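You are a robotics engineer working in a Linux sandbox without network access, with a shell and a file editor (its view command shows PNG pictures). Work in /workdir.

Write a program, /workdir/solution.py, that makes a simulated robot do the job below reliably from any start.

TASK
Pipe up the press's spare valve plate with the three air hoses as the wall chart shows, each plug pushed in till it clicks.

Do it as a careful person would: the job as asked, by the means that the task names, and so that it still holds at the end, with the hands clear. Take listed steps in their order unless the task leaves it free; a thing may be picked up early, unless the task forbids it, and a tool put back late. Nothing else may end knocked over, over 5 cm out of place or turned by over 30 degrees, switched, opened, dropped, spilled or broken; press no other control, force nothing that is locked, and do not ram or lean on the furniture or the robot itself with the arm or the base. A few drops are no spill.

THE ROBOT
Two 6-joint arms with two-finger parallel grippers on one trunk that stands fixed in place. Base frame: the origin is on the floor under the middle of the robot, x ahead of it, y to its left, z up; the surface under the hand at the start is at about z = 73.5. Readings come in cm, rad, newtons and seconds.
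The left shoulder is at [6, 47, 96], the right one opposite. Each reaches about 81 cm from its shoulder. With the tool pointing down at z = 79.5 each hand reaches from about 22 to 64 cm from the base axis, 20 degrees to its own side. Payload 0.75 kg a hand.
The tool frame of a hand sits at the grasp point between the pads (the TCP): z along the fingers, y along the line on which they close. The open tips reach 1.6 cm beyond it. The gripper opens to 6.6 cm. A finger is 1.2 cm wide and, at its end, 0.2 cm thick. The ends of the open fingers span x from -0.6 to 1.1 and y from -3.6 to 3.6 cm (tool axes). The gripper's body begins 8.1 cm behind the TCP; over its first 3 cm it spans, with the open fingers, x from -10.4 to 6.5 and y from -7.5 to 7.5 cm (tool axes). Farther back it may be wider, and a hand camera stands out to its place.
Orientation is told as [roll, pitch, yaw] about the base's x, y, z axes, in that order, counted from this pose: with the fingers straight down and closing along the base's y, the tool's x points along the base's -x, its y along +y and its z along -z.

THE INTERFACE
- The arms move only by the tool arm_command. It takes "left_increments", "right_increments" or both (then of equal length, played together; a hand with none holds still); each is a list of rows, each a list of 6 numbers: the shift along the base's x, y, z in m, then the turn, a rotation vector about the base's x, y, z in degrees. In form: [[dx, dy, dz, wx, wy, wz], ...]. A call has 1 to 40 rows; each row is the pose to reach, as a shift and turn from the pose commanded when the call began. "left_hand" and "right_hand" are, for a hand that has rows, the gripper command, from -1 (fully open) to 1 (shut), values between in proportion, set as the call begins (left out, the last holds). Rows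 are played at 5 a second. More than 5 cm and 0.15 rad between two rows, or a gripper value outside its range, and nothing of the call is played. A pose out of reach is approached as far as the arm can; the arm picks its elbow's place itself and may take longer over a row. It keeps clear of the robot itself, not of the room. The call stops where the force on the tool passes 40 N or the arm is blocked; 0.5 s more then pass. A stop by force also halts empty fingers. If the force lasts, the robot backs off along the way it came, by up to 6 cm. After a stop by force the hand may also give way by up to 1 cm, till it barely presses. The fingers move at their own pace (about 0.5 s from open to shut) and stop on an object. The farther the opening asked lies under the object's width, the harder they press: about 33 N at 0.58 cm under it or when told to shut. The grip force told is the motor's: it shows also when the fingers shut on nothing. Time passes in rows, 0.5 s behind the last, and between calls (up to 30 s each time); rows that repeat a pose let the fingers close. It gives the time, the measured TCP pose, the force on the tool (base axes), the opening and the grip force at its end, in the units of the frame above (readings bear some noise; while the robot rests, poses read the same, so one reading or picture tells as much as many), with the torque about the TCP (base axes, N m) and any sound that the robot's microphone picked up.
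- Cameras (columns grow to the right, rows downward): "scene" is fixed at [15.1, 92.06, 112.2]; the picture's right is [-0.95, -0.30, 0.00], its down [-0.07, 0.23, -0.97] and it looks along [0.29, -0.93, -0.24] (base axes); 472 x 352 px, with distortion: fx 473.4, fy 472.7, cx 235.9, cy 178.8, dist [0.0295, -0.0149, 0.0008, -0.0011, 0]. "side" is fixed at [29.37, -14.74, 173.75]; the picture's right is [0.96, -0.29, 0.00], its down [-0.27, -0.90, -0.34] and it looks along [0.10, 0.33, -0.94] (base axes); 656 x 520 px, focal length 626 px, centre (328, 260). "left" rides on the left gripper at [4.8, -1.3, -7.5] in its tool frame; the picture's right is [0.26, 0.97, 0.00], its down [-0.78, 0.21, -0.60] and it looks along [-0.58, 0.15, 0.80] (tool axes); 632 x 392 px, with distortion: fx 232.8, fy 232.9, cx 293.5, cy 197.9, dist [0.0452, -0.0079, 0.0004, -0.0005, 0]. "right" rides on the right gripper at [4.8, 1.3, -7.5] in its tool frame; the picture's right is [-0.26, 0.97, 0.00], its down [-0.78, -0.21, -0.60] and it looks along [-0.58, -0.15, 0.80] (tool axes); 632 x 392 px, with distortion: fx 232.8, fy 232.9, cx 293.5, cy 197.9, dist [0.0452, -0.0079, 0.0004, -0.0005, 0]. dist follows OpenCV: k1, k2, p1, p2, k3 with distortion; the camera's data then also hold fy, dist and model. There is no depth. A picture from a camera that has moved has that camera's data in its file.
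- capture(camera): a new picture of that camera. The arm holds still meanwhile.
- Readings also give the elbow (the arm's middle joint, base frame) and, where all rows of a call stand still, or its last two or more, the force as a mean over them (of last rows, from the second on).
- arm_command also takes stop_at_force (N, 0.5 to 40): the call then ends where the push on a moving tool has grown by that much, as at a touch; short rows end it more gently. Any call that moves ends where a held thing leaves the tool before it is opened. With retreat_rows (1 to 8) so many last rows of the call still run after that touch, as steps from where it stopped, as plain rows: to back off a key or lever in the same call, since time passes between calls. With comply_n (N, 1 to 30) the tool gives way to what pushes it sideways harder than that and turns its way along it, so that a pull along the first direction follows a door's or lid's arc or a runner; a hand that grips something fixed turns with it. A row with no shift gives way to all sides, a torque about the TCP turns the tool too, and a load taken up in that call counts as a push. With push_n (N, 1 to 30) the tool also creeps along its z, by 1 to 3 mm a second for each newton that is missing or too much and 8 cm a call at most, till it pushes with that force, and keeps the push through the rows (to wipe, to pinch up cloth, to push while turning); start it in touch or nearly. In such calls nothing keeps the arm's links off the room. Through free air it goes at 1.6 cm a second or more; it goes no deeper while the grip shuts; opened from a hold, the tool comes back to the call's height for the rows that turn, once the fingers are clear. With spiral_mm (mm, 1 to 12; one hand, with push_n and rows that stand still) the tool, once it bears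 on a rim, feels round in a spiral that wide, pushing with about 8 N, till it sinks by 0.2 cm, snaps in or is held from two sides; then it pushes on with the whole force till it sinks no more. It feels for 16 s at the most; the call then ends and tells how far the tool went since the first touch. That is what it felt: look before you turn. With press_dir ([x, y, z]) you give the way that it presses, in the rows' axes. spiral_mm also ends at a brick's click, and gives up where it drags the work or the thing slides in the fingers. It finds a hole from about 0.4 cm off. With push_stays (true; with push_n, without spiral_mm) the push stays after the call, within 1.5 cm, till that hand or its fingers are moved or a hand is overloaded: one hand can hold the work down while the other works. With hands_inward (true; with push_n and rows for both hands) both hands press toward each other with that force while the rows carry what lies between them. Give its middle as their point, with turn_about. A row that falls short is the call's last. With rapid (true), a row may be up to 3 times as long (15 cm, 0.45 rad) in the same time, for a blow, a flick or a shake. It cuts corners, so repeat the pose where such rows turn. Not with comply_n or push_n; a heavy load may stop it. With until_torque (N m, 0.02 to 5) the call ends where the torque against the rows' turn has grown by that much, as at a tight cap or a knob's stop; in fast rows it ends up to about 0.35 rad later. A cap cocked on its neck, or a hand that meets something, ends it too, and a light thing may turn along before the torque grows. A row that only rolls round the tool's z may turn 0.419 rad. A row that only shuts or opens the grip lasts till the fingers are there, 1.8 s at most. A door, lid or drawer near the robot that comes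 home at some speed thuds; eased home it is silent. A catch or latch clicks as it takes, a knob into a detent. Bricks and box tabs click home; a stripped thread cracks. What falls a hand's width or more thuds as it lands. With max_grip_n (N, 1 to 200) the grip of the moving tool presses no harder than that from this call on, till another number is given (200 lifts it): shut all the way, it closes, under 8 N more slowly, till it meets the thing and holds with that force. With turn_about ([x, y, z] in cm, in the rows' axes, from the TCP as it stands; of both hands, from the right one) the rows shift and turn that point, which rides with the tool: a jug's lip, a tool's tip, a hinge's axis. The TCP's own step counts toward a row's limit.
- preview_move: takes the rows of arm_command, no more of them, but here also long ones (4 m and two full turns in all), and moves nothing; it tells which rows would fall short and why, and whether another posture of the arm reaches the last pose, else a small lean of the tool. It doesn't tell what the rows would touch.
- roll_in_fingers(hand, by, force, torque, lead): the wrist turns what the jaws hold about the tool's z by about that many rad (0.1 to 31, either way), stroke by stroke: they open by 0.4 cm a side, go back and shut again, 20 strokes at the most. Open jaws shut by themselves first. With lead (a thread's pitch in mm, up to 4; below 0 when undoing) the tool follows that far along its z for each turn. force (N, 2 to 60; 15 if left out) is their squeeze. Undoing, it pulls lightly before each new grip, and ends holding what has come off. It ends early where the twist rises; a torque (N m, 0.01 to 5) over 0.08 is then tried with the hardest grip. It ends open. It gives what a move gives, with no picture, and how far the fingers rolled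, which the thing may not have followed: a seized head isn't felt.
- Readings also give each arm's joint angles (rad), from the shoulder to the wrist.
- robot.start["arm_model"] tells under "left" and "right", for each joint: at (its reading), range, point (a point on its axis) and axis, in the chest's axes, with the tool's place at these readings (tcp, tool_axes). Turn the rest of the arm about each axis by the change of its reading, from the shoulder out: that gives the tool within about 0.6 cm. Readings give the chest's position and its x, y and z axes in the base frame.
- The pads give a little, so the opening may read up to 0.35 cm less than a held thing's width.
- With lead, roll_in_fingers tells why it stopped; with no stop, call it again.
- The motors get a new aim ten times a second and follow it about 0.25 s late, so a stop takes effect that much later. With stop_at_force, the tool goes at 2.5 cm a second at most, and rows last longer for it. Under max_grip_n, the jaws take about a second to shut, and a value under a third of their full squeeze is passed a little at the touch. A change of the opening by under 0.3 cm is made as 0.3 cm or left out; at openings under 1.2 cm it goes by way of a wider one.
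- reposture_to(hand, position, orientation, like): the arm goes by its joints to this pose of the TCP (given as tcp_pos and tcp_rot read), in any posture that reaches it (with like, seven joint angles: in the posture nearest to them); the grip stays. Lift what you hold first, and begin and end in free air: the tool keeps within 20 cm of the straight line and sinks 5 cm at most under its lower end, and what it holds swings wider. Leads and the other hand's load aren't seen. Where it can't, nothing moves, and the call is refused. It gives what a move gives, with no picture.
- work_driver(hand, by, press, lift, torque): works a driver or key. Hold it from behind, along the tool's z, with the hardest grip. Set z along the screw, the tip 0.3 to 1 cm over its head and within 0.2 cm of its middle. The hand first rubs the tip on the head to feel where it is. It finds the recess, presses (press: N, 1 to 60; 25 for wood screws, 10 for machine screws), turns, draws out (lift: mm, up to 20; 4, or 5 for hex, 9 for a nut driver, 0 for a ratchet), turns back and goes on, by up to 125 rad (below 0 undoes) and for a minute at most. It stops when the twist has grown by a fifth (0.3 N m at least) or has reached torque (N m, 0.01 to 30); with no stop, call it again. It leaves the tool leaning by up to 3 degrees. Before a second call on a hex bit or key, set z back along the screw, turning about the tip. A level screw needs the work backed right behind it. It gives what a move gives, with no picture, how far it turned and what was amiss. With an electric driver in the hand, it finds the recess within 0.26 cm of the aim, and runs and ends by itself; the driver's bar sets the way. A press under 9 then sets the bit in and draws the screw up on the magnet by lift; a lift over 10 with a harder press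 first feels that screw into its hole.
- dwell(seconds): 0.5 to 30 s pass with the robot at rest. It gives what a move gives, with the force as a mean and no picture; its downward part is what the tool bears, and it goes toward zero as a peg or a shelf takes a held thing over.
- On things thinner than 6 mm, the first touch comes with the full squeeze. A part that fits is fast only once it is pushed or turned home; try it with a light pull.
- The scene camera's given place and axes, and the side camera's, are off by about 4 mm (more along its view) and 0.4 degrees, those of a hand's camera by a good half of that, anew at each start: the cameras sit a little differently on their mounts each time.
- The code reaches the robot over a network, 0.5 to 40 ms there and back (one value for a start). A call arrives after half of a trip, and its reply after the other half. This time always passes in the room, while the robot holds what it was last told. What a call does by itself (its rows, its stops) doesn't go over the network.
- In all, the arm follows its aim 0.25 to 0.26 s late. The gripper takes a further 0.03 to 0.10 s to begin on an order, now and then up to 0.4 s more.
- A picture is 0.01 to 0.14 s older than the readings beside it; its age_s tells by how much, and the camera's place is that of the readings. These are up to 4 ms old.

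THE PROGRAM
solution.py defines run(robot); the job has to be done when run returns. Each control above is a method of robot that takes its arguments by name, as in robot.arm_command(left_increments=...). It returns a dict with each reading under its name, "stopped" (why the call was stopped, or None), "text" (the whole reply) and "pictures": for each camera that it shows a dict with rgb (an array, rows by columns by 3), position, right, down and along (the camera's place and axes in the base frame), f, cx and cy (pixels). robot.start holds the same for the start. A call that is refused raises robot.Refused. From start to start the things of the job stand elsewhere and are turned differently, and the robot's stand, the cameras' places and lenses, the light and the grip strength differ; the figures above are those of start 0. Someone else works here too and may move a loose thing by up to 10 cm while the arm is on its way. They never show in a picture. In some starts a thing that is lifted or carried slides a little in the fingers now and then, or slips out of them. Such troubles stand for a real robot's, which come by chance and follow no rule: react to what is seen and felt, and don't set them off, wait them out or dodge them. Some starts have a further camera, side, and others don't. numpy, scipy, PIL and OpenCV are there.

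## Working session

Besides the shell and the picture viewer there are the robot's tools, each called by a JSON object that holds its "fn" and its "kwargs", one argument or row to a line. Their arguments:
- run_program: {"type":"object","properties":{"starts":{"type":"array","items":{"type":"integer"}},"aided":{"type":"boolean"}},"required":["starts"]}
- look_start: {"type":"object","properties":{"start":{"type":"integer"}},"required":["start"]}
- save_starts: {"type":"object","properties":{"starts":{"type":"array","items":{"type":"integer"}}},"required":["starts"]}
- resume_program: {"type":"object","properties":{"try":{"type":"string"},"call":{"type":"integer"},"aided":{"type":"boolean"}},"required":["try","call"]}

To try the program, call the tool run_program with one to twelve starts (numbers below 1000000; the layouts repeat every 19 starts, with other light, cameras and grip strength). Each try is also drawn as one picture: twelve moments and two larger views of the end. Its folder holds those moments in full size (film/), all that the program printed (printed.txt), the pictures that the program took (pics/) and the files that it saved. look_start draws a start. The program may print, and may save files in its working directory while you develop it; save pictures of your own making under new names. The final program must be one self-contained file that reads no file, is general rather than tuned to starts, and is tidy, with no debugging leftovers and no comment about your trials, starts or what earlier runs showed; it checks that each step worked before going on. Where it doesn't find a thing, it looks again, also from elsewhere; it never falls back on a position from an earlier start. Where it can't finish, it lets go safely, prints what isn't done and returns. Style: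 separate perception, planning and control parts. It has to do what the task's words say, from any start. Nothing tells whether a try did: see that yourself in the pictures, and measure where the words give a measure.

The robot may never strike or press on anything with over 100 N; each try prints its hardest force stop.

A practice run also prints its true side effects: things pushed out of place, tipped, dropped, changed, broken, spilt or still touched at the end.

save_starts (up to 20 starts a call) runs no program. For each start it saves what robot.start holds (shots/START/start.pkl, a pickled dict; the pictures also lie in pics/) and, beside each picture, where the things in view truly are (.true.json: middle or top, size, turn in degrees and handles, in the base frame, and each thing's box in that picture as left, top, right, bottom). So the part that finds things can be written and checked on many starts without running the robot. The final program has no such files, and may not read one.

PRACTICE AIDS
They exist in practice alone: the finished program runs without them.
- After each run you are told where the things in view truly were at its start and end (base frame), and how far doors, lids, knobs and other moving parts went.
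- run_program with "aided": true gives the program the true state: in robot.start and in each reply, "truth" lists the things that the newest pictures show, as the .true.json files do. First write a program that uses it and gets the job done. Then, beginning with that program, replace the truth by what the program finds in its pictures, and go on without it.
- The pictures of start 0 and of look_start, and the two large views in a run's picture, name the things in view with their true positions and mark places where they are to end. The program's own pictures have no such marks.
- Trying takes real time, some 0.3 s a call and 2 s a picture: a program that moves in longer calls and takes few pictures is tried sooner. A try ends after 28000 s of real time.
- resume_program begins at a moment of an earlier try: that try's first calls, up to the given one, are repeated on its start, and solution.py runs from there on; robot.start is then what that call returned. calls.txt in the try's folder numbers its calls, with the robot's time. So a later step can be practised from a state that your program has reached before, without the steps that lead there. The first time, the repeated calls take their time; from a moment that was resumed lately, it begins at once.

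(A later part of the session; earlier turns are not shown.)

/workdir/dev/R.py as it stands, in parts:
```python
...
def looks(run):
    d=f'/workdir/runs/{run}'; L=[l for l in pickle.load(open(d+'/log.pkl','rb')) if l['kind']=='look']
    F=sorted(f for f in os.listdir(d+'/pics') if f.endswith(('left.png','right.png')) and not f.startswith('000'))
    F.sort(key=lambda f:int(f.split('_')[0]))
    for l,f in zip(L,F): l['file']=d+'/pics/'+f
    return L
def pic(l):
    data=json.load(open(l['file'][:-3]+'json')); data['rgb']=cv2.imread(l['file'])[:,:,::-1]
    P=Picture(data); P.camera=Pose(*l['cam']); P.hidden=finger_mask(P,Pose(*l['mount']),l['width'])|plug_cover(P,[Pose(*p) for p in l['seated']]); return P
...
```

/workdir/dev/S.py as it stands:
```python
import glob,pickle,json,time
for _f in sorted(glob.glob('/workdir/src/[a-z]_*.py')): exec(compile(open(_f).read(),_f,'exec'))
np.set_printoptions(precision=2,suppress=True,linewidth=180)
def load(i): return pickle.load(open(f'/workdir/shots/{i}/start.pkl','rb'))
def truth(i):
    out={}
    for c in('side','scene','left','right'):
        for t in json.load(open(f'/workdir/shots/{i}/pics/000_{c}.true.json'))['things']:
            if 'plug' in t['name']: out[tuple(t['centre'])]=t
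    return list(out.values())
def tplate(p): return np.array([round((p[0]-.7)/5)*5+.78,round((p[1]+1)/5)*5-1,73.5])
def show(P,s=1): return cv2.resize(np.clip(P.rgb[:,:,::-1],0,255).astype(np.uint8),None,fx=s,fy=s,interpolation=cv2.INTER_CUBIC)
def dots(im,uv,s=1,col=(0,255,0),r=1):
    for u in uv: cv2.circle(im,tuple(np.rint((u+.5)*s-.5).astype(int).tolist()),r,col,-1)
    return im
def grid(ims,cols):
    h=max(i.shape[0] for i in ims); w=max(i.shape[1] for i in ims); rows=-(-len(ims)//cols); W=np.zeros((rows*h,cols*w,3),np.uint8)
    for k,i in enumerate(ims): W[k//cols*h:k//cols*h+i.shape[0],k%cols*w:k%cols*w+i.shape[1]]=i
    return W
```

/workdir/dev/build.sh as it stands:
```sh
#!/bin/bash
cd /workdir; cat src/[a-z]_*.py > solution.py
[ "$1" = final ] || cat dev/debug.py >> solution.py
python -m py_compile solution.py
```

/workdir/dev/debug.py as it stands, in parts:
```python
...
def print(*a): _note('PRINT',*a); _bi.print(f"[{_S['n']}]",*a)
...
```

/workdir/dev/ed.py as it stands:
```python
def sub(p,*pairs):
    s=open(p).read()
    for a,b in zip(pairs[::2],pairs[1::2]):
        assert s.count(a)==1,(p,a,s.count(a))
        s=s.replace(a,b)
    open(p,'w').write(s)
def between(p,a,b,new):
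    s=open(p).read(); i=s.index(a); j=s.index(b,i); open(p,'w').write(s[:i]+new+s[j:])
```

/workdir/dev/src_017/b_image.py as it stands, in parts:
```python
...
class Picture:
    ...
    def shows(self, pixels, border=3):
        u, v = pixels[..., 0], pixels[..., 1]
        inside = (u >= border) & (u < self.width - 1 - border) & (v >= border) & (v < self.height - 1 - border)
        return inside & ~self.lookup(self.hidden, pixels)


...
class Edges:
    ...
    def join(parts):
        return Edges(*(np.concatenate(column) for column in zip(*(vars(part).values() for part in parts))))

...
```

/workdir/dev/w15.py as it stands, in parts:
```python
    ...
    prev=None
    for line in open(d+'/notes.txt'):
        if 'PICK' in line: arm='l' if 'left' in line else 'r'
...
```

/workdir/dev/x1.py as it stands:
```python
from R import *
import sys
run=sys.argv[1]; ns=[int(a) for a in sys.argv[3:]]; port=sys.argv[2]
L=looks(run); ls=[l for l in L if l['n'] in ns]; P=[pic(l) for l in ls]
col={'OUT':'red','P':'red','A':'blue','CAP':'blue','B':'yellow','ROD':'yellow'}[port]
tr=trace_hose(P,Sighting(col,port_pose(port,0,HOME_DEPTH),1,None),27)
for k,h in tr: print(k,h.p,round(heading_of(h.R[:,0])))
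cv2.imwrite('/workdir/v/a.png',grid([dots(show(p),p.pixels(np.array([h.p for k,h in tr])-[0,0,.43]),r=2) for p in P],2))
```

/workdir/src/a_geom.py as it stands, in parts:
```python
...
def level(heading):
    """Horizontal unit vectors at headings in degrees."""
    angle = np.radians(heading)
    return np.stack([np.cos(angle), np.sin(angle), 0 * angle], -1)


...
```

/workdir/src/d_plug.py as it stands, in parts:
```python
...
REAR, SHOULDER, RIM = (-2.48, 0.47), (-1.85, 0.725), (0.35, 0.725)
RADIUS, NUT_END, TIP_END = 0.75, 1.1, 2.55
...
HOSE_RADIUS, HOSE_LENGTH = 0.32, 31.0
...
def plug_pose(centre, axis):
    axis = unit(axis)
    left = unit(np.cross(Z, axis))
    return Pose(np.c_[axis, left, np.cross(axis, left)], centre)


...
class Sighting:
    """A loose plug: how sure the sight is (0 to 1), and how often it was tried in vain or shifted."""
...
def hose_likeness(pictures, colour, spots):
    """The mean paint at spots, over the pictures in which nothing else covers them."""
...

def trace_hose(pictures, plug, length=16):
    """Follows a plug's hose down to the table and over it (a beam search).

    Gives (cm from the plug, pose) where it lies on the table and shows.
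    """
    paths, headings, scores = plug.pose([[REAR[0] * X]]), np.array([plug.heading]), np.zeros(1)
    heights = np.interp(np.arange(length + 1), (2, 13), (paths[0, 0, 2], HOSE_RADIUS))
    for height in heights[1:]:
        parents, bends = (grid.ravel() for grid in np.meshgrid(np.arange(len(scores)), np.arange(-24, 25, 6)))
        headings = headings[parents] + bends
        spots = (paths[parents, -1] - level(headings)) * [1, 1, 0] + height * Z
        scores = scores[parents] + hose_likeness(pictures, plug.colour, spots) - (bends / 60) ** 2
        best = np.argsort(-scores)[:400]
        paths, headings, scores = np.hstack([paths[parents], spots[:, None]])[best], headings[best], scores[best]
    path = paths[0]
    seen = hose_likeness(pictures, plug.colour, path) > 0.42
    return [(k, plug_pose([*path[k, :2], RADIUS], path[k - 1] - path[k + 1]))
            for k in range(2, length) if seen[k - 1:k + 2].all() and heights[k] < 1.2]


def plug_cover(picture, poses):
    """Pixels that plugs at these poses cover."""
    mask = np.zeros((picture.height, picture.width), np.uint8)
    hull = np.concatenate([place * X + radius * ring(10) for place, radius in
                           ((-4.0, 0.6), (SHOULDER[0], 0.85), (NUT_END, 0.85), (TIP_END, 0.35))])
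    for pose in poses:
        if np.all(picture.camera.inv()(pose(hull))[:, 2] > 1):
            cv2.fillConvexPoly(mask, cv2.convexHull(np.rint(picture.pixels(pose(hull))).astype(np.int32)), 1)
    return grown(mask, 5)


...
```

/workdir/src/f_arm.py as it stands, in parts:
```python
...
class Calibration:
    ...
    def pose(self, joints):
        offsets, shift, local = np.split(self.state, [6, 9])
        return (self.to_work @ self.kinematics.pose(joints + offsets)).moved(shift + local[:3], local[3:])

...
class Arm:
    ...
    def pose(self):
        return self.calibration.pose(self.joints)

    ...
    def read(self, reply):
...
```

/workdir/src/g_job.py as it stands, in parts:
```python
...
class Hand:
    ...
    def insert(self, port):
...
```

View /workdir/v/a.png

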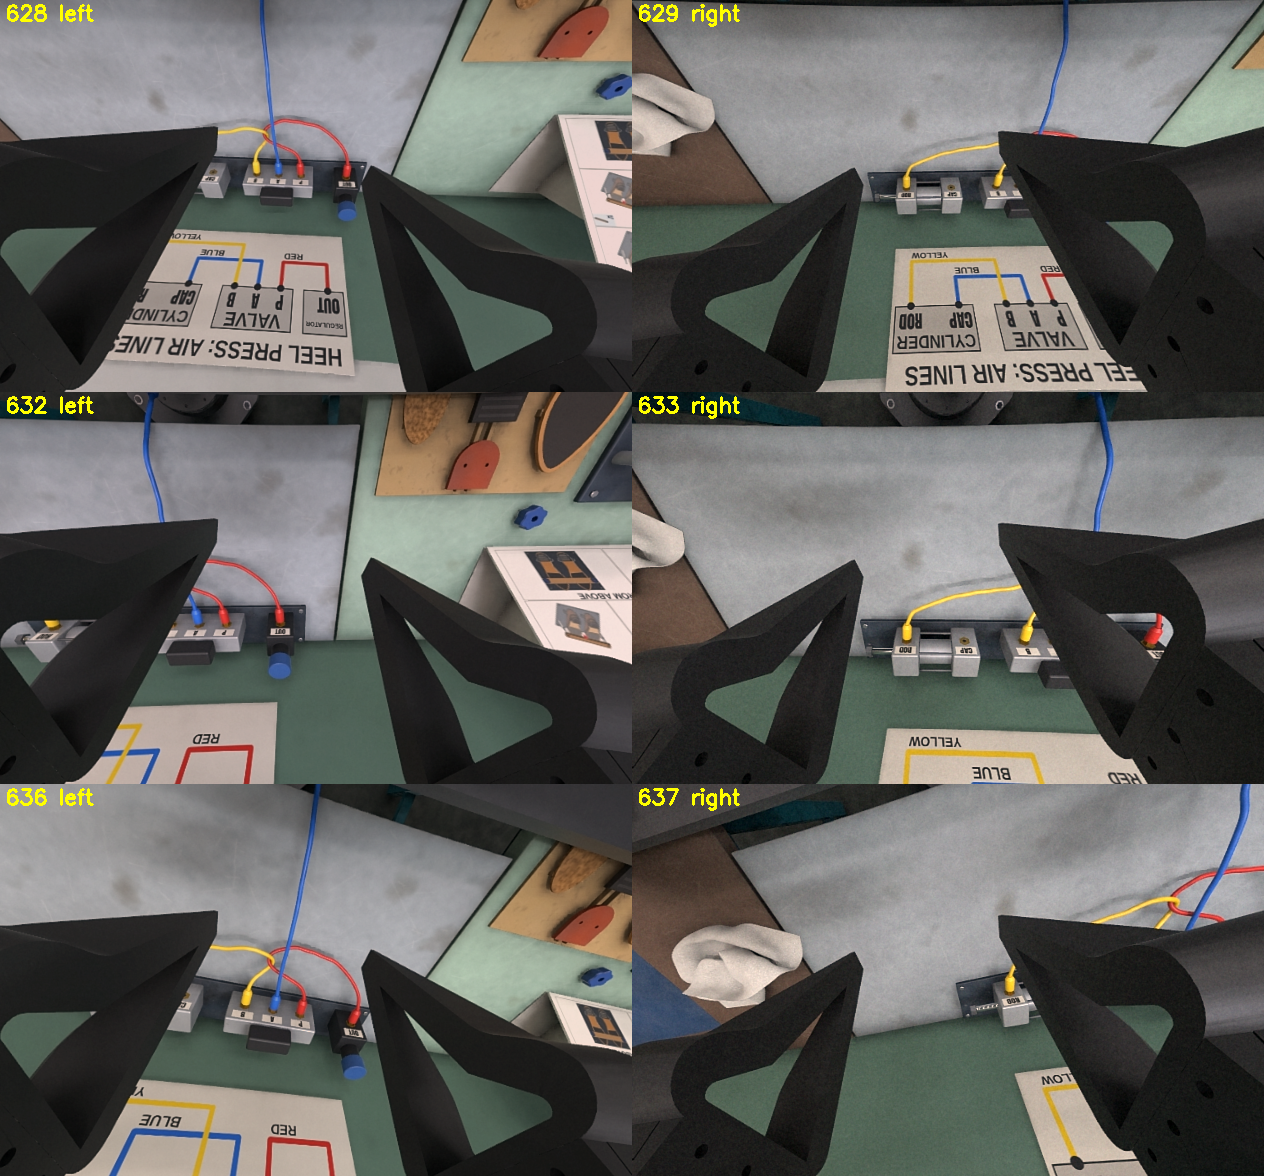

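```bash
cd /workdir && python - <<'E'
import sys; sys.path.insert(0,'dev')
from ed import *
between('src/d_plug.py','def trace_hose(','def plug_cover(','''def trace_hose(pictures, plug, length=16):
    """Follows a plug's hose (a beam search). Gives (cm from the plug, pose to take it at) where it shows."""
    paths, headings, scores = plug.pose([[REAR[0] * X]]), np.array([plug.heading]), np.zeros(1)
    for _ in range(length):
        parents, bends, climbs = (grid.ravel() for grid in
                                  np.meshgrid(np.arange(len(scores)), np.arange(-24, 25, 6), (-0.4, 0.0, 0.4)))
        headings = headings[parents] + bends
        spots = paths[parents, -1] - level(headings) + np.outer(climbs, Z)
        spots[:, 2] = np.maximum(spots[:, 2], HOSE_RADIUS)
        scores = scores[parents] + hose_likeness(pictures, plug.colour, spots) \\
            - (bends / 60) ** 2 - 0.15 * np.abs(climbs) - 0.04 * spots[:, 2]
        ranked = np.argsort(-scores)
        states = np.rint(np.c_[spots / 0.12, headings / 6][ranked])
        best = ranked[np.sort(np.unique(states, axis=0, return_index=True)[1])[:500]]
        paths, headings, scores = np.hstack([paths[parents], spots[:, None]])[best], headings[best], scores[best]
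    path = paths[0]
    seen = hose_likeness(pictures, plug.colour, path) > 0.42
    return [(k, plug_pose([*path[k, :2], max(RADIUS, path[k, 2] - 1)], (path[k - 1] - path[k + 1]) * [1, 1, 0]))
            for k in range(2, length) if seen[k - 1:k + 2].all()]


''')
E
sed -i 's/np.array(\[h.p for k,h in tr\])-\[0,0,.43\]/np.array([h.p+(Z if h.p[2]>.76 else -.3*Z) for k,h in tr])/' dev/x1.py; time python dev/x1.py 017_start49 A 628 629 632 633 636 637
cat > dev/x2.py <<'E'
from R import *
import re,sys
src=open('/workdir/dev/src_017/d_plug.py').read(); i=src.index('def trace_hose'); exec(src[i:src.index('def plug_cover')].replace('trace_hose','old_trace'))
for d in sorted(glob.glob('/workdir/runs/017_start*')):
    L=looks(d.split('/')[-1]); lines=[l for l in open(d+'/notes.txt') if ' survey ' in l]
    for line in lines[:6:2]:
        n=int(line[1:line.index(']')]); k=int(line.split('survey')[1].split()[0]); P=[pic(l) for l in L if l['n']<=n][-k:] if 0 else [pic(l) for l in [l for l in L if l['n']<=n][-k:]]
        out=[]
        for c,x,y,z,h in re.findall(r'([rby])\((\S+) (\S+) (\S+)\|(\S+) ',line):
            s=Sighting({'r':'red','b':'blue','y':'yellow'}[c],plug_pose([float(x),float(y),float(z)],level(float(h))),1,None)
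            t=time.time(); a=dict(trace_hose(P,s)); t=time.time()-t; b=dict(old_trace(P,s))
            out.append('%s %d/%d d%.1f z%.1f'%(c,len(a),len(b),max([np.linalg.norm(a[k].p-b[k].p) for k in a if k in b],default=-1),max([v.p[2] for v in a.values()],default=0)))
        print(d[-2:],n,' | '.join(out),'%.1fs'%t)
E
python dev/x2.py
```

```text
4 [-7.64  6.69  3.85] 6
5 [-8.64  6.58  3.85] 3
6 [-9.64  6.58  3.85] 0
7 [-10.64   6.58   4.25] 0
8 [-11.64   6.58   4.25] 0
9 [-12.64   6.58   4.25] 0
10 [-13.64   6.58   4.25] 0
11 [-14.64   6.58   4.25] 0
12 [-15.64   6.58   4.25] 3
13 [-16.63   6.48   4.25] 3
14 [-17.63   6.48   4.25] 3
15 [-18.63   6.37   4.25] 6
16 [-19.62   6.27   4.25] 3
17 [-20.62   6.27   3.85] 0
18 [-21.62   6.27   3.45] 0
19 [-22.62   6.27   3.05] 3
20 [-23.62   6.16   3.05] 6
21 [-24.61   6.06   3.05] 3
22 [-25.61   6.06   2.65] 0
23 [-26.61   6.06   2.25] 3
24 [-27.61   5.95   1.85] 9
25 [-28.58   5.75   1.45] 12
26 [-29.56   5.54   1.05] 12
35 4 r 14/14 d0.0 z0.8 | r 14/14 d0.2 z0.8 | b 10/11 d0.5 z0.8 | b 9/9 d0.2 z0.8 | y 14/14 d0.1 z0.8 | y 14/14 d0.1 z0.8 0.2s
35 98 r 14/14 d0.7 z0.8 | b 4/3 d0.3 z0.8 | b 6/6 d0.2 z0.8 | y 14/14 d0.1 z0.8 | y 14/14 d0.1 z0.8 0.2s
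35 254 b 14/14 d0.2 z0.8 | y 14/14 d0.1 z0.8 | y 14/11 d0.1 z0.8 0.2s
39 4 r 14/12 d0.2 z0.9 | r 14/14 d0.1 z0.8 | b 8/8 d0.3 z0.8 | b 8/8 d0.2 z0.8 | y 14/14 d0.1 z0.8 | y 14/14 d0.1 z0.8 0.3s
39 100 r 14/14 d0.1 z0.8 | b 4/4 d0.3 z0.8 | b 5/5 d0.2 z0.8 | y 14/14 d0.0 z0.8 | y 14/14 d0.0 z0.8 0.4s
39 266 b 4/4 d0.2 z0.8 | b 4/4 d0.0 z0.8 | y 14/14 d0.1 z0.8 0.2s
44 12 r 11/11 d0.1 z0.8 | r 14/14 d0.0 z0.8 | b 14/14 d0.3 z0.8 | b 14/14 d0.3 z0.8 | y 14/14 d0.1 z0.8 | y 14/14 d0.2 z0.8 0.3s
44 94 r 11/11 d0.1 z0.8 | r 11/14 d0.1 z0.8 | b 13/11 d0.1 z0.8 | b 8/6 d0.2 z0.8 | y 14/14 d0.3 z0.8 0.2s
44 179 r 11/11 d0.2 z0.8 | r 14/14 d0.1 z0.8 | b 9/9 d0.1 z0.8 | b 14/13 d0.3 z0.8 0.2s
45 4 r 6/6 d0.0 z0.8 | r 12/12 d0.1 z0.8 | b 13/13 d0.1 z0.8 | b 14/14 d0.0 z0.8 | y 14/14 d0.1 z0.8 | y 8/8 d0.1 z0.8 0.2s
45 90 r 14/14 d0.4 z0.8 | b 4/4 d0.1 z0.8 | b 2/0 d-1.0 z0.8 | y 14/14 d0.1 z0.8 | y 6/7 d0.1 z0.8 0.2s
45 213 b 14/14 d0.1 z0.8 | y 11/11 d0.1 z0.8 | y 14/14 d0.2 z0.8 0.2s
47 4 r 14/14 d0.1 z0.8 | r 14/14 d0.1 z0.8 | b 5/4 d0.3 z0.8 | b 7/7 d0.1 z0.8 | y 14/14 d0.2 z0.8 | y 14/14 d0.1 z0.8 0.2s
47 139 b 5/5 d0.4 z0.8 | b 7/7 d0.1 z0.8 | y 14/14 d0.1 z0.8 | y 14/14 d0.1 z0.8 0.2s
47 276 y 14/14 d0.1 z0.8 | y 14/14 d0.1 z0.8 0.2s
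48 4 r 14/14 d0.0 z0.8 | r 14/14 d0.1 z0.8 | b 11/11 d0.2 z0.8 | b 12/12 d0.3 z0.8 | y 14/14 d0.0 z0.8 | y 14/14 d0.1 z0.8 0.2s
48 93 r 14/14 d0.5 z0.8 | b 6/5 d0.4 z0.8 | b 10/10 d0.3 z0.8 | y 14/14 d0.1 z0.8 | y 14/14 d0.1 z0.8 0.2s
48 178 b 4/3 d0.5 z0.8 | b 6/6 d0.3 z0.8 | y 14/14 d0.1 z0.8 | y 14/14 d0.0 z0.8 0.3s
49 4 r 12/12 d0.0 z0.8 | r 14/14 d0.1 z0.8 | b 5/5 d0.1 z0.8 | b 12/12 d0.0 z0.8 | y 14/14 d0.1 z0.8 | y 14/14 d0.1 z0.8 0.2s
49 93 r 14/14 d0.2 z0.8 | b 4/4 d0.3 z0.8 | b 7/7 d0.0 z0.8 | y 14/14 d0.1 z0.8 | y 14/14 d0.3 z0.8 0.2s
49 131 r 14/14 d0.2 z0.9 | b 2/2 d0.3 z0.8 | b 4/4 d0.0 z0.8 | y 14/14 d0.1 z0.8 | y 14/14 d0.4 z0.8 0.2s
50 12 r 14/14 d0.2 z0.8 | r 14/14 d0.1 z0.8 | b 14/14 d0.2 z0.8 | b 14/14 d0.3 z0.8 | y 14/14 d0.1 z0.8 | y 14/14 d0.1 z0.8 0.3s
50 112 r 14/14 d0.5 z0.8 | b 14/14 d0.3 z0.8 | b 14/14 d0.1 z0.8 | y 14/14 d0.1 z0.8 | y 14/14 d0.0 z0.8 0.3s
50 241 b 6/6 d0.4 z0.8 | b 10/10 d0.2 z0.8 | y 14/14 d0.1 z0.8 0.2s
51 12 r 14/14 d0.2 z0.8 | r 14/14 d0.1 z0.8 | b 14/14 d0.2 z0.8 | b 14/14 d0.3 z0.8 | y 14/14 d0.0 z0.8 | y 14/14 d0.0 z0.8 0.3s
51 69 r 14/14 d0.2 z0.8 | r 14/14 d0.1 z0.8 | b 14/14 d0.3 z0.8 | b 14/14 d0.3 z0.8 | y 14/14 d0.0 z0.8 | y 14/14 d0.0 z0.8 0.3s
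51 172 r 14/14 d0.9 z0.8 | b 14/14 d0.3 z0.8 | b 12/12 d0.2 z0.8 | y 14/14 d0.0 z0.8 | y 14/14 d0.1 z0.8 0.3s
52 4 r 14/14 d0.1 z0.8 | r 14/14 d0.0 z0.8 | b 14/14 d0.0 z0.8 | b 14/14 d0.1 z0.8 | y 14/14 d0.0 z0.8 | y 14/14 d0.1 z0.8 0.2s
52 93 r 14/14 d0.4 z0.8 | b 14/14 d0.3 z0.8 | b 11/11 d0.2 z0.8 | y 14/14 d0.1 z0.8 | y 14/14 d0.1 z0.8 0.2s
52 222 b 14/14 d0.3 z0.8 | b 14/14 d0.0 z0.8 | y 14/14 d0.4 z0.8 0.2s
53 4 r 14/14 d0.0 z0.8 | r 14/14 d0.1 z0.8 | b 14/14 d0.2 z0.8 | b 14/14 d0.3 z0.8 | y 8/8 d0.0 z0.8 | y 14/14 d0.0 z0.8 0.3s
53 50 r 14/14 d0.1 z0.8 | r 14/14 d0.0 z0.8 | b 6/6 d0.5 z0.8 | b 9/8 d0.2 z0.8 | y 10/10 d0.1 z0.8 | y 14/14 d0.0 z0.8 0.4s
53 138 r 14/14 d0.4 z0.8 | b 4/4 d0.3 z0.8 | b 9/9 d0.1 z0.8 | y 10/9 d0.0 z0.8 | y 14/14 d0.0 z0.8 0.2s
54 4 r 14/14 d0.1 z0.8 | r 14/14 d0.0 z0.8 | b 8/8 d0.2 z0.8 | b 9/9 d0.3 z0.8 | y 14/14 d0.1 z0.8 | y 14/14 d0.0 z0.8 0.2s
54 96 r 14/14 d0.6 z0.8 | b 4/4 d0.4 z0.8 | b 6/6 d0.1 z0.8 | y 14/14 d0.1 z0.8 | y 14/14 d0.0 z0.8 0.3s
54 252 b 14/14 d0.1 z0.8 | y 14/14 d0.0 z0.8 | y 11/8 d0.1 z0.8 0.2s
real	0m1.284s
user	0m1.379s
sys	0m0.085s
```

```bash
cd /workdir && dev/build.sh && python dev/u12.py
```

```text
0 2 chart True n 6: r(-6,7)L>OUT r(-9,9)L>P b(-19,3)L>CAP b(-9,5)L>A y(-11,-18)R>(-15,-16) y(-15,-16)L>B y(-9,-11)L>ROD  5s
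1 1 chart None n 6: r(-7,18)L>OUT r(-9,9)L>P y(-7,-5)L>B y(-9,-11)R>ROD b(-18,12)L>CAP b(-9,5)L>A  3s
2 2 chart None n 6: y(-17,-15)L>B y(-9,-11)L>ROD b(-15,17)L>(-20,16) r(-8,19)L>OUT r(-9,9)L>P b(-20,16)L>CAP b(-9,5)L>A  5s
3 1 chart None n 6: r(-8,5)L>OUT r(-9,9)L>P b(-19,-1)L>(-28,14) b(-28,14)L>CAP b(-9,5)L>(-14,-13) y(-20,-10)L>B y(-9,-11)L>ROD b(-14,-13)L>A  3s
4 2 chart True n 6: b(-14,17)L>(-20,16) r(-13,3)L>OUT r(-9,9)L>P b(-20,16)L>CAP b(-9,5)L>A y(-9,-16)L>B y(-9,-11)R>ROD  6s
5 1 chart True n 6: b(-14,22)L>(-15,26) b(-7,13)L>(-20,14) r(-13,5)L>OUT b(-20,14)L>CAP b(-9,5)L>A r(-9,9)L>(-22,19) r(-22,19)L>P y(-17,-12)R>(-20,-10) y(-20,-10)L>B y(-9,-11)R>ROD  5s
6 2 chart None n 6: y(-12,-19)R>(-15,-16) y(-15,-16)L>B y(-9,-11)R>ROD b(-15,22)L>(-15,26) r(-10,17)L>OUT r(-9,9)L>P b(-18,11)L>CAP b(-9,5)L>A  6s
7 1 chart None n 6: r(-11,-4)R>(-19,-18) b(-8,2)L>CAP b(-9,5)L>A r(-16,4)L>(-19,-6) r(-19,-6)R>(-15,-12) r(-15,-12)L>OUT r(-9,9)L>P y(-11,-11)L>B y(-9,-11)R>ROD  8s
8 2 chart True n 6: b(-8,24)L>(-16,28) b(-11,13)L>(-20,12) r(-9,5)L>OUT r(-9,9)L>P y(-7,-0)L>B y(-9,-11)L>ROD b(-20,12)L>CAP b(-9,5)L>A  7s
9 1 chart None n 6: r(-8,5)L>OUT r(-9,9)L>P b(-19,10)L>CAP b(-9,5)L>(-21,-5) b(-21,-5)L>A y(-7,-15)L>B y(-9,-11)L>ROD  3s
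10 2 chart True n 6: b(-15,14)L>(-20,14) r(-13,5)L>OUT r(-9,9)L>P b(-20,14)L>CAP b(-9,5)L>A y(-13,-16)L>B y(-9,-11)L>ROD  6s
11 1 chart None n 6: y(-14,-12)R>ROD y(-9,-5)L>B b(-15,11)L>(-20,10) r(-7,8)L>OUT r(-9,9)L>P b(-20,10)L>CAP b(-9,5)L>(-24,-4) b(-24,-4)L>(-20,-8) b(-20,-8)L>A  3s
12 2 chart True n 6: b(-11,23)L>(-10,26) r(-9,7)L>OUT r(-9,9)L>P y(-15,-8)L>B y(-9,-11)L>ROD b(-17,14)L>(-20,16) b(-20,16)L>CAP b(-9,5)L>A  8s
13 1 chart None n 6: b(-14,24)L>(-15,26) r(-10,9)L>OUT r(-9,9)L>P y(-16,-10)L>B y(-9,-11)R>ROD b(-18,14)L>CAP b(-9,5)L>A  6s
14 2 chart True n 6: b(-7,19)L>(-10,26) r(-8,-6)L>OUT y(-7,-10)R>B y(-9,-11)R>ROD b(-8,8)L>CAP b(-9,5)L>A r(-9,9)L>P  11s
15 1 chart None n 6: b(-16,13)L>(-20,14) b(-14,24)L>(-15,26) r(-18,7)L>OUT r(-9,9)L>P b(-20,14)L>CAP b(-9,5)L>A y(-19,-11)L>B y(-9,-11)R>ROD  4s
16 2 chart True n 6: b(-17,14)L>(-20,14) r(-8,10)L>OUT r(-9,9)L>P b(-20,14)L>CAP b(-9,5)L>A y(-11,-16)L>B y(-9,-11)R>ROD  7s
17 1 chart None n 6: r(-9,4)L>OUT r(-9,9)L>P y(-9,-4)L>B y(-9,-11)L>ROD b(-19,3)L>CAP b(-9,5)L>(-23,-11) b(-23,-11)L>A  3s
18 2 chart True n 6: b(-16,15)L>(-20,16) r(-8,5)L>OUT r(-9,9)L>P b(-16,6)L>CAP b(-9,5)L>(-22,4) b(-22,4)L>(-25,-6) b(-25,-6)L>A y(-10,-11)L>B y(-9,-11)R>ROD  6s
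```

{"fn": "resume_program", "kwargs": {
  "try": "017_start49",
  "call": 637,
  "aided": true
}}

```text
start 49: the program ran to its end; ended at 987 s after 120 calls; force stops 0; side effects: none; picture: runs/020_start49/film.png
truly, at the start (base frame, cm): red air hose middle [34.3, 8.4, 73.9]; red hose plug middle [43.7, 16.5, 74.2], turned -77.0 degrees; red hose plug middle [44.2, 1.0, 74.2], turned -100.0 degrees; blue air hose middle [24.5, 19.6, 73.9]; blue hose plug middle [30.0, 29.5, 74.2], turned -58.0 degrees; blue hose plug middle [35.8, 20.2, 74.2], turned -58.0 degrees; yellow air hose middle [34.4, 7.6, 74.1]; yellow hose plug middle [45.0, 3.4, 74.2], turned -140.0 degrees; yellow hose plug middle [36.3, -3.3, 74.2], turned -140.0 degrees
truly, at the end (base frame, cm): red air hose middle [42.0, 21.4, 77.0]; red hose plug middle [49.6, 30.9, 78.0], turned -88.0 degrees; red hose plug middle [49.6, 20.9, 78.0], turned -86.0 degrees; blue air hose middle [45.2, 5.2, 80.9]; blue hose plug middle [49.6, 1.0, 78.0], turned -91.0 degrees; blue hose plug middle [49.6, 15.9, 78.0], turned -98.0 degrees; yellow air hose middle [42.4, 4.2, 77.7]; yellow hose plug middle [49.6, 11.1, 78.0], turned -92.0 degrees; yellow hose plug middle [49.6, -8.9, 78.0], turned -93.0 degrees; cork filler middle [18.5, 49.8, 75.1], turned 0.0 degrees; white flannel cloth middle [35.6, -55.0, 75.7], its own corners [[35.2, -55.7, 73.6], [43.8, -64.8, 73.6], [35.6, -61.0, 79.6], [33.1, -41.5, 73.6]], 30% lying open; chestnut lift middle [25.1, 58.5, 75.2], turned 0.0 degrees; ribbed heel tip middle [17.5, 58.5, 75.3], turned -90.0 degrees; soling parts board middle [13.5, 60.0, 74.2], turned -90.0 degrees
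['stopped', 'text', 'time_s', 'left_tcp_pos', 'left_tcp_rot', 'left_force', 'left_ft_torque', 'left_width', 'left_grip_force', 'left_joint angles', 'left_elbow', 'right_tcp_pos', 'right_tcp_rot', 'right_force', 'right_ft_torque', 'right_width', 'right_grip_force', 'right_joint angles', 'right_elbow', 'chest position', 'chest axes', 'taken', 'truth', 'pictures', 'arm_model'] ['right']
[115] All six plugs are home.
```

{"fn": "run_program", "kwargs": {
  "starts": [68,64,69,70,71,60,62,63,59,66,74,75],
  "aided": true
}}

```text
start 68: the program ran to its end; ended at 545 s after 455 calls; force stops 0; side effects: none; picture: runs/021_start68/film.png
truly, at the start (base frame, cm): red air hose middle [34.3, 8.4, 73.9]; red hose plug middle [43.7, 16.5, 74.2], turned -77.0 degrees; red hose plug middle [44.2, 1.0, 74.2], turned -100.0 degrees; blue air hose middle [24.5, 19.6, 73.9]; blue hose plug middle [30.0, 29.5, 74.2], turned -58.0 degrees; blue hose plug middle [35.8, 20.2, 74.2], turned -58.0 degrees; yellow air hose middle [34.4, 7.6, 74.1]; yellow hose plug middle [45.0, 3.4, 74.2], turned -140.0 degrees; yellow hose plug middle [36.3, -3.3, 74.2], turned -140.0 degrees
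truly, at the end (base frame, cm): red air hose middle [39.8, 26.0, 76.9]; red hose plug middle [49.6, 31.0, 78.0], turned -90.0 degrees; red hose plug middle [49.6, 21.0, 78.0], turned -90.0 degrees; blue air hose middle [40.1, 8.4, 76.9]; blue hose plug middle [49.6, 16.0, 78.0], turned -90.0 degrees; blue hose plug middle [49.6, 1.0, 78.0], turned -90.0 degrees; yellow air hose middle [40.6, 1.0, 76.9]; yellow hose plug middle [49.6, 11.0, 78.0], turned -89.0 degrees; yellow hose plug middle [49.6, -9.0, 78.0], turned -91.0 degrees; cork filler middle [18.5, 49.8, 75.1], turned 0.0 degrees; white flannel cloth middle [35.6, -55.0, 75.7], its own corners [[35.2, -55.7, 73.6], [43.8, -64.8, 73.6], [35.6, -61.0, 79.6], [33.1, -41.5, 73.6]], 30% lying open; chestnut lift middle [25.1, 58.5, 75.2], turned 0.0 degrees; soling parts board middle [13.5, 60.0, 74.2], turned -90.0 degrees
[455] All six plugs are home.

start 64: the program ran to its end; ended at 524 s after 435 calls; force stops 0; side effects: none; picture: runs/021_start64/film.png
truly, at the start (base frame, cm): red air hose middle [23.6, 4.1, 74.1]; red hose plug middle [29.5, 13.2, 74.3], turned -62.0 degrees; red hose plug middle [34.3, 5.4, 74.2], turned -54.0 degrees; blue air hose middle [26.2, 12.0, 73.9]; blue hose plug middle [33.0, 20.8, 74.2], turned -67.0 degrees; blue hose plug middle [37.5, 10.8, 74.2], turned -67.0 degrees; yellow air hose middle [27.2, -10.2, 73.9]; yellow hose plug middle [34.4, -1.6, 74.2], turned -69.0 degrees; yellow hose plug middle [38.3, -11.8, 74.2], turned -69.0 degrees
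truly, at the end (base frame, cm): red air hose middle [34.8, 25.8, 77.4]; red hose plug middle [44.6, 31.0, 78.0], turned -90.0 degrees; red hose plug middle [44.6, 21.0, 78.0], turned -89.0 degrees; blue air hose middle [35.1, 8.5, 76.7]; blue hose plug middle [44.6, 16.0, 78.0], turned -90.0 degrees; blue hose plug middle [44.6, 1.0, 78.0], turned -90.0 degrees; yellow air hose middle [35.6, 1.1, 77.1]; yellow hose plug middle [44.6, 11.0, 78.0], turned -90.0 degrees; yellow hose plug middle [44.6, -9.0, 78.0], turned -90.0 degrees; white flannel cloth middle [30.6, -55.0, 75.7], its own corners [[30.2, -55.7, 73.6], [38.8, -64.8, 73.6], [30.6, -61.0, 79.6], [28.1, -41.5, 73.6]], 30% lying open; soling parts board middle [8.5, 60.0, 74.2], turned -90.0 degrees
[435] All six plugs are home.

start 69: the program ran to its end; ended at 565 s after 472 calls; force stops 0; side effects: none; picture: runs/021_start69/film.png
truly, at the start (base frame, cm): red air hose middle [30.7, 20.4, 73.9]; red hose plug middle [41.9, 21.4, 74.2], turned -114.0 degrees; red hose plug middle [37.5, 11.4, 74.2], turned -114.0 degrees; blue air hose middle [28.5, 38.2, 73.9]; blue hose plug middle [39.7, 37.0, 74.2], turned -125.0 degrees; blue hose plug middle [33.4, 28.0, 74.2], turned -125.0 degrees; yellow air hose middle [27.7, -2.2, 73.9]; yellow hose plug middle [35.4, 5.9, 74.2], turned -73.0 degrees; yellow hose plug middle [38.7, -4.6, 74.2], turned -73.0 degrees; cork filler middle [18.5, 54.8, 75.1], turned 0.0 degrees; chestnut lift middle [25.1, 63.5, 75.2], turned 0.0 degrees
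truly, at the end (base frame, cm): red air hose middle [39.8, 31.1, 76.9]; red hose plug middle [49.6, 36.0, 78.0], turned -90.0 degrees; red hose plug middle [49.6, 26.0, 78.0], turned -90.0 degrees; blue air hose middle [40.0, 13.4, 77.0]; blue hose plug middle [49.6, 21.0, 78.0], turned -90.0 degrees; blue hose plug middle [49.6, 6.0, 78.0], turned -90.0 degrees; yellow air hose middle [40.7, 6.0, 76.9]; yellow hose plug middle [49.6, 16.0, 78.0], turned -89.0 degrees; yellow hose plug middle [49.6, -4.0, 78.0], turned -91.0 degrees; white flannel cloth middle [35.6, -50.0, 75.7], its own corners [[35.2, -50.7, 73.6], [43.8, -59.7, 73.6], [35.6, -56.0, 79.6], [33.1, -36.5, 73.6]], 30% lying open; cork filler middle [18.5, 54.8, 75.1], turned 0.0 degrees; chestnut lift middle [25.1, 63.5, 75.2], turned 0.0 degrees; ribbed heel tip middle [17.5, 63.5, 75.3], turned -90.0 degrees
[472] All six plugs are home.

start 70: the program ran to its end; ended at 579 s after 475 calls; force stops 0; side effects: none; picture: runs/021_start70/film.png
truly, at the start (base frame, cm): red air hose middle [30.2, 19.1, 73.9]; red hose plug middle [40.9, 22.8, 74.2], turned -100.0 degrees; red hose plug middle [38.9, 12.0, 74.2], turned -100.0 degrees; blue air hose middle [25.6, 36.4, 73.9]; blue hose plug middle [36.8, 38.0, 74.2], turned -111.0 degrees; blue hose plug middle [32.8, 27.7, 74.2], turned -111.0 degrees; yellow air hose middle [24.0, 1.8, 73.9]; yellow hose plug middle [35.0, 4.4, 74.2], turned -106.0 degrees; yellow hose plug middle [31.9, -6.2, 74.2], turned -106.0 degrees
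truly, at the end (base frame, cm): red air hose middle [39.8, 31.0, 76.8]; red hose plug middle [49.6, 36.0, 78.0], turned -89.0 degrees; red hose plug middle [49.6, 26.0, 78.0], turned -90.0 degrees; blue air hose middle [40.0, 13.4, 77.0]; blue hose plug middle [49.6, 21.0, 78.0], turned -90.0 degrees; blue hose plug middle [49.6, 6.0, 78.0], turned -90.0 degrees; yellow air hose middle [40.7, 6.1, 76.8]; yellow hose plug middle [49.6, 16.0, 78.0], turned -89.0 degrees; yellow hose plug middle [49.6, -4.0, 78.0], turned -90.0 degrees; white flannel cloth middle [35.6, -50.0, 75.7], its own corners [[35.2, -50.7, 73.6], [43.8, -59.7, 73.6], [35.6, -56.0, 79.6], [33.1, -36.5, 73.6]], 30% lying open; cork filler middle [18.5, 54.8, 75.1], turned 0.0 degrees; ribbed heel tip middle [17.5, 63.5, 75.3], turned -90.0 degrees
[475] All six plugs are home.

start 71: the program ran to its end; ended at 518 s after 444 calls; force stops 0; side effects: none; picture: runs/021_start71/film.png
truly, at the start (base frame, cm): red air hose middle [32.3, -4.1, 74.1]; red hose plug middle [42.7, -2.0, 74.2], turned -110.0 degrees; red hose plug middle [41.0, -11.0, 74.3], turned -100.0 degrees; blue air hose middle [33.6, 18.5, 73.9]; blue hose plug middle [43.7, 23.4, 74.2], turned -93.0 degrees; blue hose plug middle [43.1, 12.4, 74.2], turned -93.0 degrees; yellow air hose middle [34.6, -12.3, 73.9]; yellow hose plug middle [44.2, -6.4, 74.2], turned -88.0 degrees; yellow hose plug middle [44.6, -17.4, 74.2], turned -88.0 degrees
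truly, at the end (base frame, cm): red air hose middle [39.8, 21.1, 76.9]; red hose plug middle [49.6, 26.0, 78.0], turned -90.0 degrees; red hose plug middle [49.6, 16.0, 78.0], turned -90.0 degrees; blue air hose middle [40.0, 3.4, 77.0]; blue hose plug middle [49.6, 11.0, 78.0], turned -90.0 degrees; blue hose plug middle [49.6, -4.0, 78.0], turned -91.0 degrees; yellow air hose middle [40.6, -4.0, 77.0]; yellow hose plug middle [49.6, 6.0, 78.0], turned -89.0 degrees; yellow hose plug middle [49.6, -14.0, 78.0], turned -90.0 degrees; cork filler middle [18.5, 44.8, 75.1], turned 0.0 degrees; chestnut lift middle [25.1, 53.5, 75.2], turned 0.0 degrees; ribbed heel tip middle [17.5, 53.5, 75.3], turned -90.0 degrees; soling parts board middle [13.5, 55.0, 74.2], turned -90.0 degrees; white flannel cloth middle [35.6, -60.0, 75.7], its own corners [[35.2, -60.7, 73.6], [43.8, -69.8, 73.6], [35.6, -66.0, 79.6], [33.1, -46.5, 73.6]], 30% lying open; star nut middle [32.5, 65.5, 74.4], turned 90.0 degrees
[444] All six plugs are home.

start 60: the program ran to its end; ended at 511 s after 427 calls; force stops 0; side effects: none; picture: runs/021_start60/film.png
truly, at the start (base frame, cm): red air hose middle [36.9, 20.9, 73.9]; red hose plug middle [47.7, 24.3, 74.2], turned -102.0 degrees; red hose plug middle [45.4, 13.5, 74.2], turned -102.0 degrees; blue air hose middle [26.5, 23.7, 73.9]; blue hose plug middle [36.1, 30.3, 74.2], turned -83.0 degrees; blue hose plug middle [36.7, 18.4, 74.3], turned -88.0 degrees; yellow air hose middle [30.7, -1.5, 73.9]; yellow hose plug middle [35.5, 8.7, 74.2], turned -54.0 degrees; yellow hose plug middle [41.9, -0.2, 74.2], turned -54.0 degrees
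truly, at the end (base frame, cm): red air hose middle [44.8, 36.0, 76.9]; red hose plug middle [54.6, 41.0, 78.0], turned -90.0 degrees; red hose plug middle [54.6, 31.0, 78.0], turned -90.0 degrees; blue air hose middle [45.1, 18.5, 76.7]; blue hose plug middle [54.6, 26.0, 78.0], turned -90.0 degrees; blue hose plug middle [54.6, 11.0, 78.0], turned -91.0 degrees; yellow air hose middle [45.6, 11.0, 77.3]; yellow hose plug middle [54.6, 21.0, 78.0], turned -89.0 degrees; yellow hose plug middle [54.6, 1.0, 78.0], turned -91.0 degrees; white flannel cloth middle [40.6, -45.0, 75.7], its own corners [[40.2, -45.7, 73.6], [48.8, -54.8, 73.6], [40.6, -51.0, 79.6], [38.1, -31.5, 73.6]], 30% lying open; cork filler middle [23.5, 59.8, 75.1], turned 0.0 degrees
[427] All six plugs are home.

start 62: the program ran to its end; ended at 736 s after 603 calls; force stops 0; side effects: none; picture: runs/021_start62/film.png
truly, at the start (base frame, cm): red air hose middle [32.6, 10.0, 74.1]; red hose plug middle [42.7, 13.7, 74.3], turned -100.0 degrees; red hose plug middle [42.1, 4.5, 74.2], turned -91.0 degrees; blue air hose middle [37.4, 20.6, 73.9]; blue hose plug middle [42.0, 31.0, 74.2], turned -53.0 degrees; blue hose plug middle [48.6, 22.1, 74.2], turned -53.0 degrees; yellow air hose middle [33.2, -12.8, 73.9]; yellow hose plug middle [38.6, -2.9, 74.2], turned -58.0 degrees; yellow hose plug middle [44.5, -12.2, 74.2], turned -58.0 degrees; cork filler middle [23.5, 49.8, 75.1], turned 0.0 degrees
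truly, at the end (base frame, cm): red air hose middle [44.8, 26.0, 76.9]; red hose plug middle [54.6, 31.0, 78.0], turned -90.0 degrees; red hose plug middle [54.6, 21.0, 78.0], turned -90.0 degrees; blue air hose middle [45.1, 8.4, 76.6]; blue hose plug middle [54.6, 16.0, 78.0], turned -90.0 degrees; blue hose plug middle [54.6, 1.0, 78.0], turned -91.0 degrees; yellow air hose middle [45.6, 1.1, 77.2]; yellow hose plug middle [54.6, 11.0, 78.0], turned -89.0 degrees; yellow hose plug middle [54.6, -9.0, 78.0], turned -90.0 degrees; white flannel cloth middle [40.6, -55.0, 75.7], its own corners [[40.2, -55.7, 73.6], [48.8, -64.8, 73.6], [40.6, -61.0, 79.6], [38.1, -41.5, 73.6]], 30% lying open; soling parts board middle [18.5, 60.0, 74.2], turned -90.0 degrees
[491] the yellow plug did not click into ROD
[603] All six plugs are home.

start 63: the program ran to its end; ended at 666 s after 532 calls; force stops 0; side effects: none; picture: runs/021_start63/film.png
truly, at the start (base frame, cm): red air hose middle [33.1, 18.2, 73.9]; red hose plug middle [41.2, 26.1, 74.2], turned -75.0 degrees; red hose plug middle [44.1, 15.5, 74.2], turned -75.0 degrees; blue air hose middle [24.8, 28.8, 74.0]; blue hose plug middle [35.9, 31.5, 74.2], turned -105.0 degrees; blue hose plug middle [32.6, 20.2, 74.3], turned -110.0 degrees; yellow air hose middle [32.0, -18.8, 73.9]; yellow hose plug middle [38.8, -9.8, 74.2], turned -67.0 degrees; yellow hose plug middle [43.2, -19.9, 74.2], turned -67.0 degrees
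truly, at the end (base frame, cm): red air hose middle [39.8, 26.0, 76.9]; red hose plug middle [49.6, 31.0, 78.0], turned -90.0 degrees; red hose plug middle [49.6, 21.0, 78.0], turned -90.0 degrees; blue air hose middle [40.0, 8.4, 77.0]; blue hose plug middle [49.6, 16.0, 78.0], turned -90.0 degrees; blue hose plug middle [49.6, 1.0, 78.0], turned -90.0 degrees; yellow air hose middle [40.7, 1.0, 76.9]; yellow hose plug middle [49.6, 11.0, 78.0], turned -89.0 degrees; yellow hose plug middle [49.6, -9.0, 78.0], turned -90.0 degrees; white flannel cloth middle [35.6, -55.0, 75.7], its own corners [[35.2, -55.7, 73.6], [43.8, -64.8, 73.6], [35.6, -61.0, 79.6], [33.1, -41.5, 73.6]], 30% lying open
[532] All six plugs are home.

start 59: the program ran to its end; ended at 580 s after 482 calls; force stops 0; side effects: none; picture: runs/021_start59/film.png
truly, at the start (base frame, cm): red air hose middle [32.2, 28.2, 73.9]; red hose plug middle [42.3, 33.2, 74.2], turned -93.0 degrees; red hose plug middle [41.8, 22.2, 74.2], turned -93.0 degrees; blue air hose middle [29.9, 40.4, 74.1]; blue hose plug middle [41.1, 39.6, 74.2], turned -122.0 degrees; blue hose plug middle [35.7, 31.0, 74.3], turned -119.0 degrees; yellow air hose middle [28.7, -11.1, 73.9]; yellow hose plug middle [33.6, -0.9, 74.2], turned -55.0 degrees; yellow hose plug middle [39.9, -10.0, 74.2], turned -55.0 degrees
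truly, at the end (base frame, cm): red air hose middle [39.8, 31.1, 76.9]; red hose plug middle [49.6, 36.0, 78.0], turned -90.0 degrees; red hose plug middle [49.6, 26.0, 78.0], turned -90.0 degrees; blue air hose middle [40.0, 13.4, 77.0]; blue hose plug middle [49.6, 21.0, 78.0], turned -90.0 degrees; blue hose plug middle [49.6, 6.0, 78.0], turned -90.0 degrees; yellow air hose middle [40.6, 6.1, 77.1]; yellow hose plug middle [49.6, 16.0, 78.0], turned -89.0 degrees; yellow hose plug middle [49.6, -3.9, 78.0], turned -91.0 degrees; white flannel cloth middle [35.6, -50.0, 75.7], its own corners [[35.2, -50.7, 73.6], [43.8, -59.7, 73.6], [35.6, -56.0, 79.6], [33.1, -36.5, 73.6]], 30% lying open; cork filler middle [18.5, 54.8, 75.1], turned 0.0 degrees; chestnut lift middle [25.1, 63.5, 75.2], turned 0.0 degrees; ribbed heel tip middle [17.5, 63.5, 75.3], turned -90.0 degrees
[482] All six plugs are home.

start 66: the program ran to its end; ended at 520 s after 435 calls; force stops 0; side effects: none; picture: runs/021_start66/film.png
truly, at the start (base frame, cm): red air hose middle [36.9, 14.6, 73.9]; red hose plug middle [47.3, 19.0, 74.2], turned -96.0 degrees; red hose plug middle [46.1, 8.1, 74.2], turned -96.0 degrees; blue air hose middle [26.4, 27.7, 73.9]; blue hose plug middle [35.1, 35.0, 74.2], turned -79.0 degrees; blue hose plug middle [37.2, 24.2, 74.2], turned -79.0 degrees; yellow air hose middle [37.3, -2.1, 73.9]; yellow hose plug middle [48.5, -0.6, 74.2], turned -112.0 degrees; yellow hose plug middle [44.5, -10.9, 74.2], turned -111.0 degrees
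truly, at the end (base frame, cm): red air hose middle [44.8, 30.9, 76.8]; red hose plug middle [54.6, 36.0, 78.0], turned -89.0 degrees; red hose plug middle [54.6, 26.0, 78.0], turned -90.0 degrees; blue air hose middle [45.1, 13.3, 76.6]; blue hose plug middle [54.6, 21.0, 78.0], turned -89.0 degrees; blue hose plug middle [54.6, 6.0, 78.0], turned -90.0 degrees; yellow air hose middle [45.6, 6.1, 77.3]; yellow hose plug middle [54.6, 16.0, 78.0], turned -89.0 degrees; yellow hose plug middle [54.6, -3.9, 78.0], turned -92.0 degrees; white flannel cloth middle [40.6, -50.0, 75.7], its own corners [[40.2, -50.7, 73.6], [48.8, -59.7, 73.6], [40.6, -56.0, 79.6], [38.1, -36.5, 73.6]], 30% lying open; cork filler middle [23.5, 54.8, 75.1], turned 0.0 degrees; ribbed heel tip middle [22.5, 63.5, 75.3], turned -90.0 degrees
[435] All six plugs are home.

start 74: the program ran to its end; ended at 600 s after 509 calls; force stops 0; side effects: none; picture: runs/021_start74/film.png
truly, at the start (base frame, cm): red air hose middle [35.6, 12.5, 74.1]; red hose plug middle [46.7, 17.5, 74.2], turned -91.0 degrees; red hose plug middle [44.0, 4.8, 74.3], turned -102.0 degrees; blue air hose middle [26.2, 21.2, 73.9]; blue hose plug middle [35.6, 27.5, 74.2], turned -83.0 degrees; blue hose plug middle [36.4, 17.3, 74.3], turned -82.0 degrees; yellow air hose middle [38.8, 2.8, 73.9]; yellow hose plug middle [46.8, 10.5, 74.2], turned -77.0 degrees; yellow hose plug middle [50.0, -0.6, 74.2], turned -80.0 degrees
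truly, at the end (base frame, cm): red air hose middle [44.8, 31.0, 76.9]; red hose plug middle [54.6, 36.0, 78.0], turned -90.0 degrees; red hose plug middle [54.6, 26.0, 78.0], turned -90.0 degrees; blue air hose middle [45.0, 13.5, 76.9]; blue hose plug middle [54.5, 21.0, 78.0], turned -90.0 degrees; blue hose plug middle [54.6, 6.0, 78.0], turned -90.0 degrees; yellow air hose middle [45.7, 5.9, 76.7]; yellow hose plug middle [54.6, 16.0, 78.0], turned -90.0 degrees; yellow hose plug middle [54.6, -4.0, 78.0], turned -90.0 degrees; white flannel cloth middle [40.6, -50.0, 75.7], its own corners [[40.2, -50.7, 73.6], [48.8, -59.7, 73.6], [40.6, -56.0, 79.6], [38.1, -36.5, 73.6]], 30% lying open; cork filler middle [23.5, 54.8, 75.1], turned 0.0 degrees; chestnut lift middle [30.1, 63.5, 75.2], turned 0.0 degrees; ribbed heel tip middle [22.5, 63.5, 75.3], turned -90.0 degrees
[509] All six plugs are home.

start 75: the program ran to its end; ended at 633 s after 543 calls; force stops 0; side effects: none; picture: runs/021_start75/film.png
truly, at the start (base frame, cm): red air hose middle [36.4, 15.0, 73.9]; red hose plug middle [47.7, 14.2, 74.2], turned -124.0 degrees; red hose plug middle [41.6, 5.0, 74.2], turned -123.0 degrees; blue air hose middle [29.7, 19.1, 74.1]; blue hose plug middle [39.7, 24.1, 74.2], turned -90.0 degrees; blue hose plug middle [39.4, 14.7, 74.3], turned -84.0 degrees; yellow air hose middle [36.7, -8.6, 73.9]; yellow hose plug middle [45.5, -1.6, 74.2], turned -81.0 degrees; yellow hose plug middle [47.3, -12.5, 74.2], turned -81.0 degrees
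truly, at the end (base frame, cm): red air hose middle [44.8, 26.0, 76.9]; red hose plug middle [54.6, 31.0, 78.0], turned -90.0 degrees; red hose plug middle [54.6, 21.0, 78.0], turned -90.0 degrees; blue air hose middle [45.1, 8.4, 76.6]; blue hose plug middle [54.6, 16.0, 78.0], turned -90.0 degrees; blue hose plug middle [54.6, 1.0, 78.0], turned -91.0 degrees; yellow air hose middle [45.6, 1.1, 77.1]; yellow hose plug middle [54.6, 11.0, 78.0], turned -89.0 degrees; yellow hose plug middle [54.6, -9.0, 78.0], turned -91.0 degrees; cork filler middle [23.5, 49.8, 75.1], turned 0.0 degrees; white flannel cloth middle [40.6, -55.0, 75.7], its own corners [[40.2, -55.7, 73.6], [48.8, -64.8, 73.6], [40.6, -61.0, 79.6], [38.1, -41.5, 73.6]], 30% lying open; chestnut lift middle [30.1, 58.5, 75.2], turned 0.0 degrees; ribbed heel tip middle [22.5, 58.5, 75.3], turned -90.0 degrees; soling parts board middle [18.5, 60.0, 74.2], turned -90.0 degrees
[523] the blue plug was pushed again in A and needs another look
[543] All six plugs are home.
```

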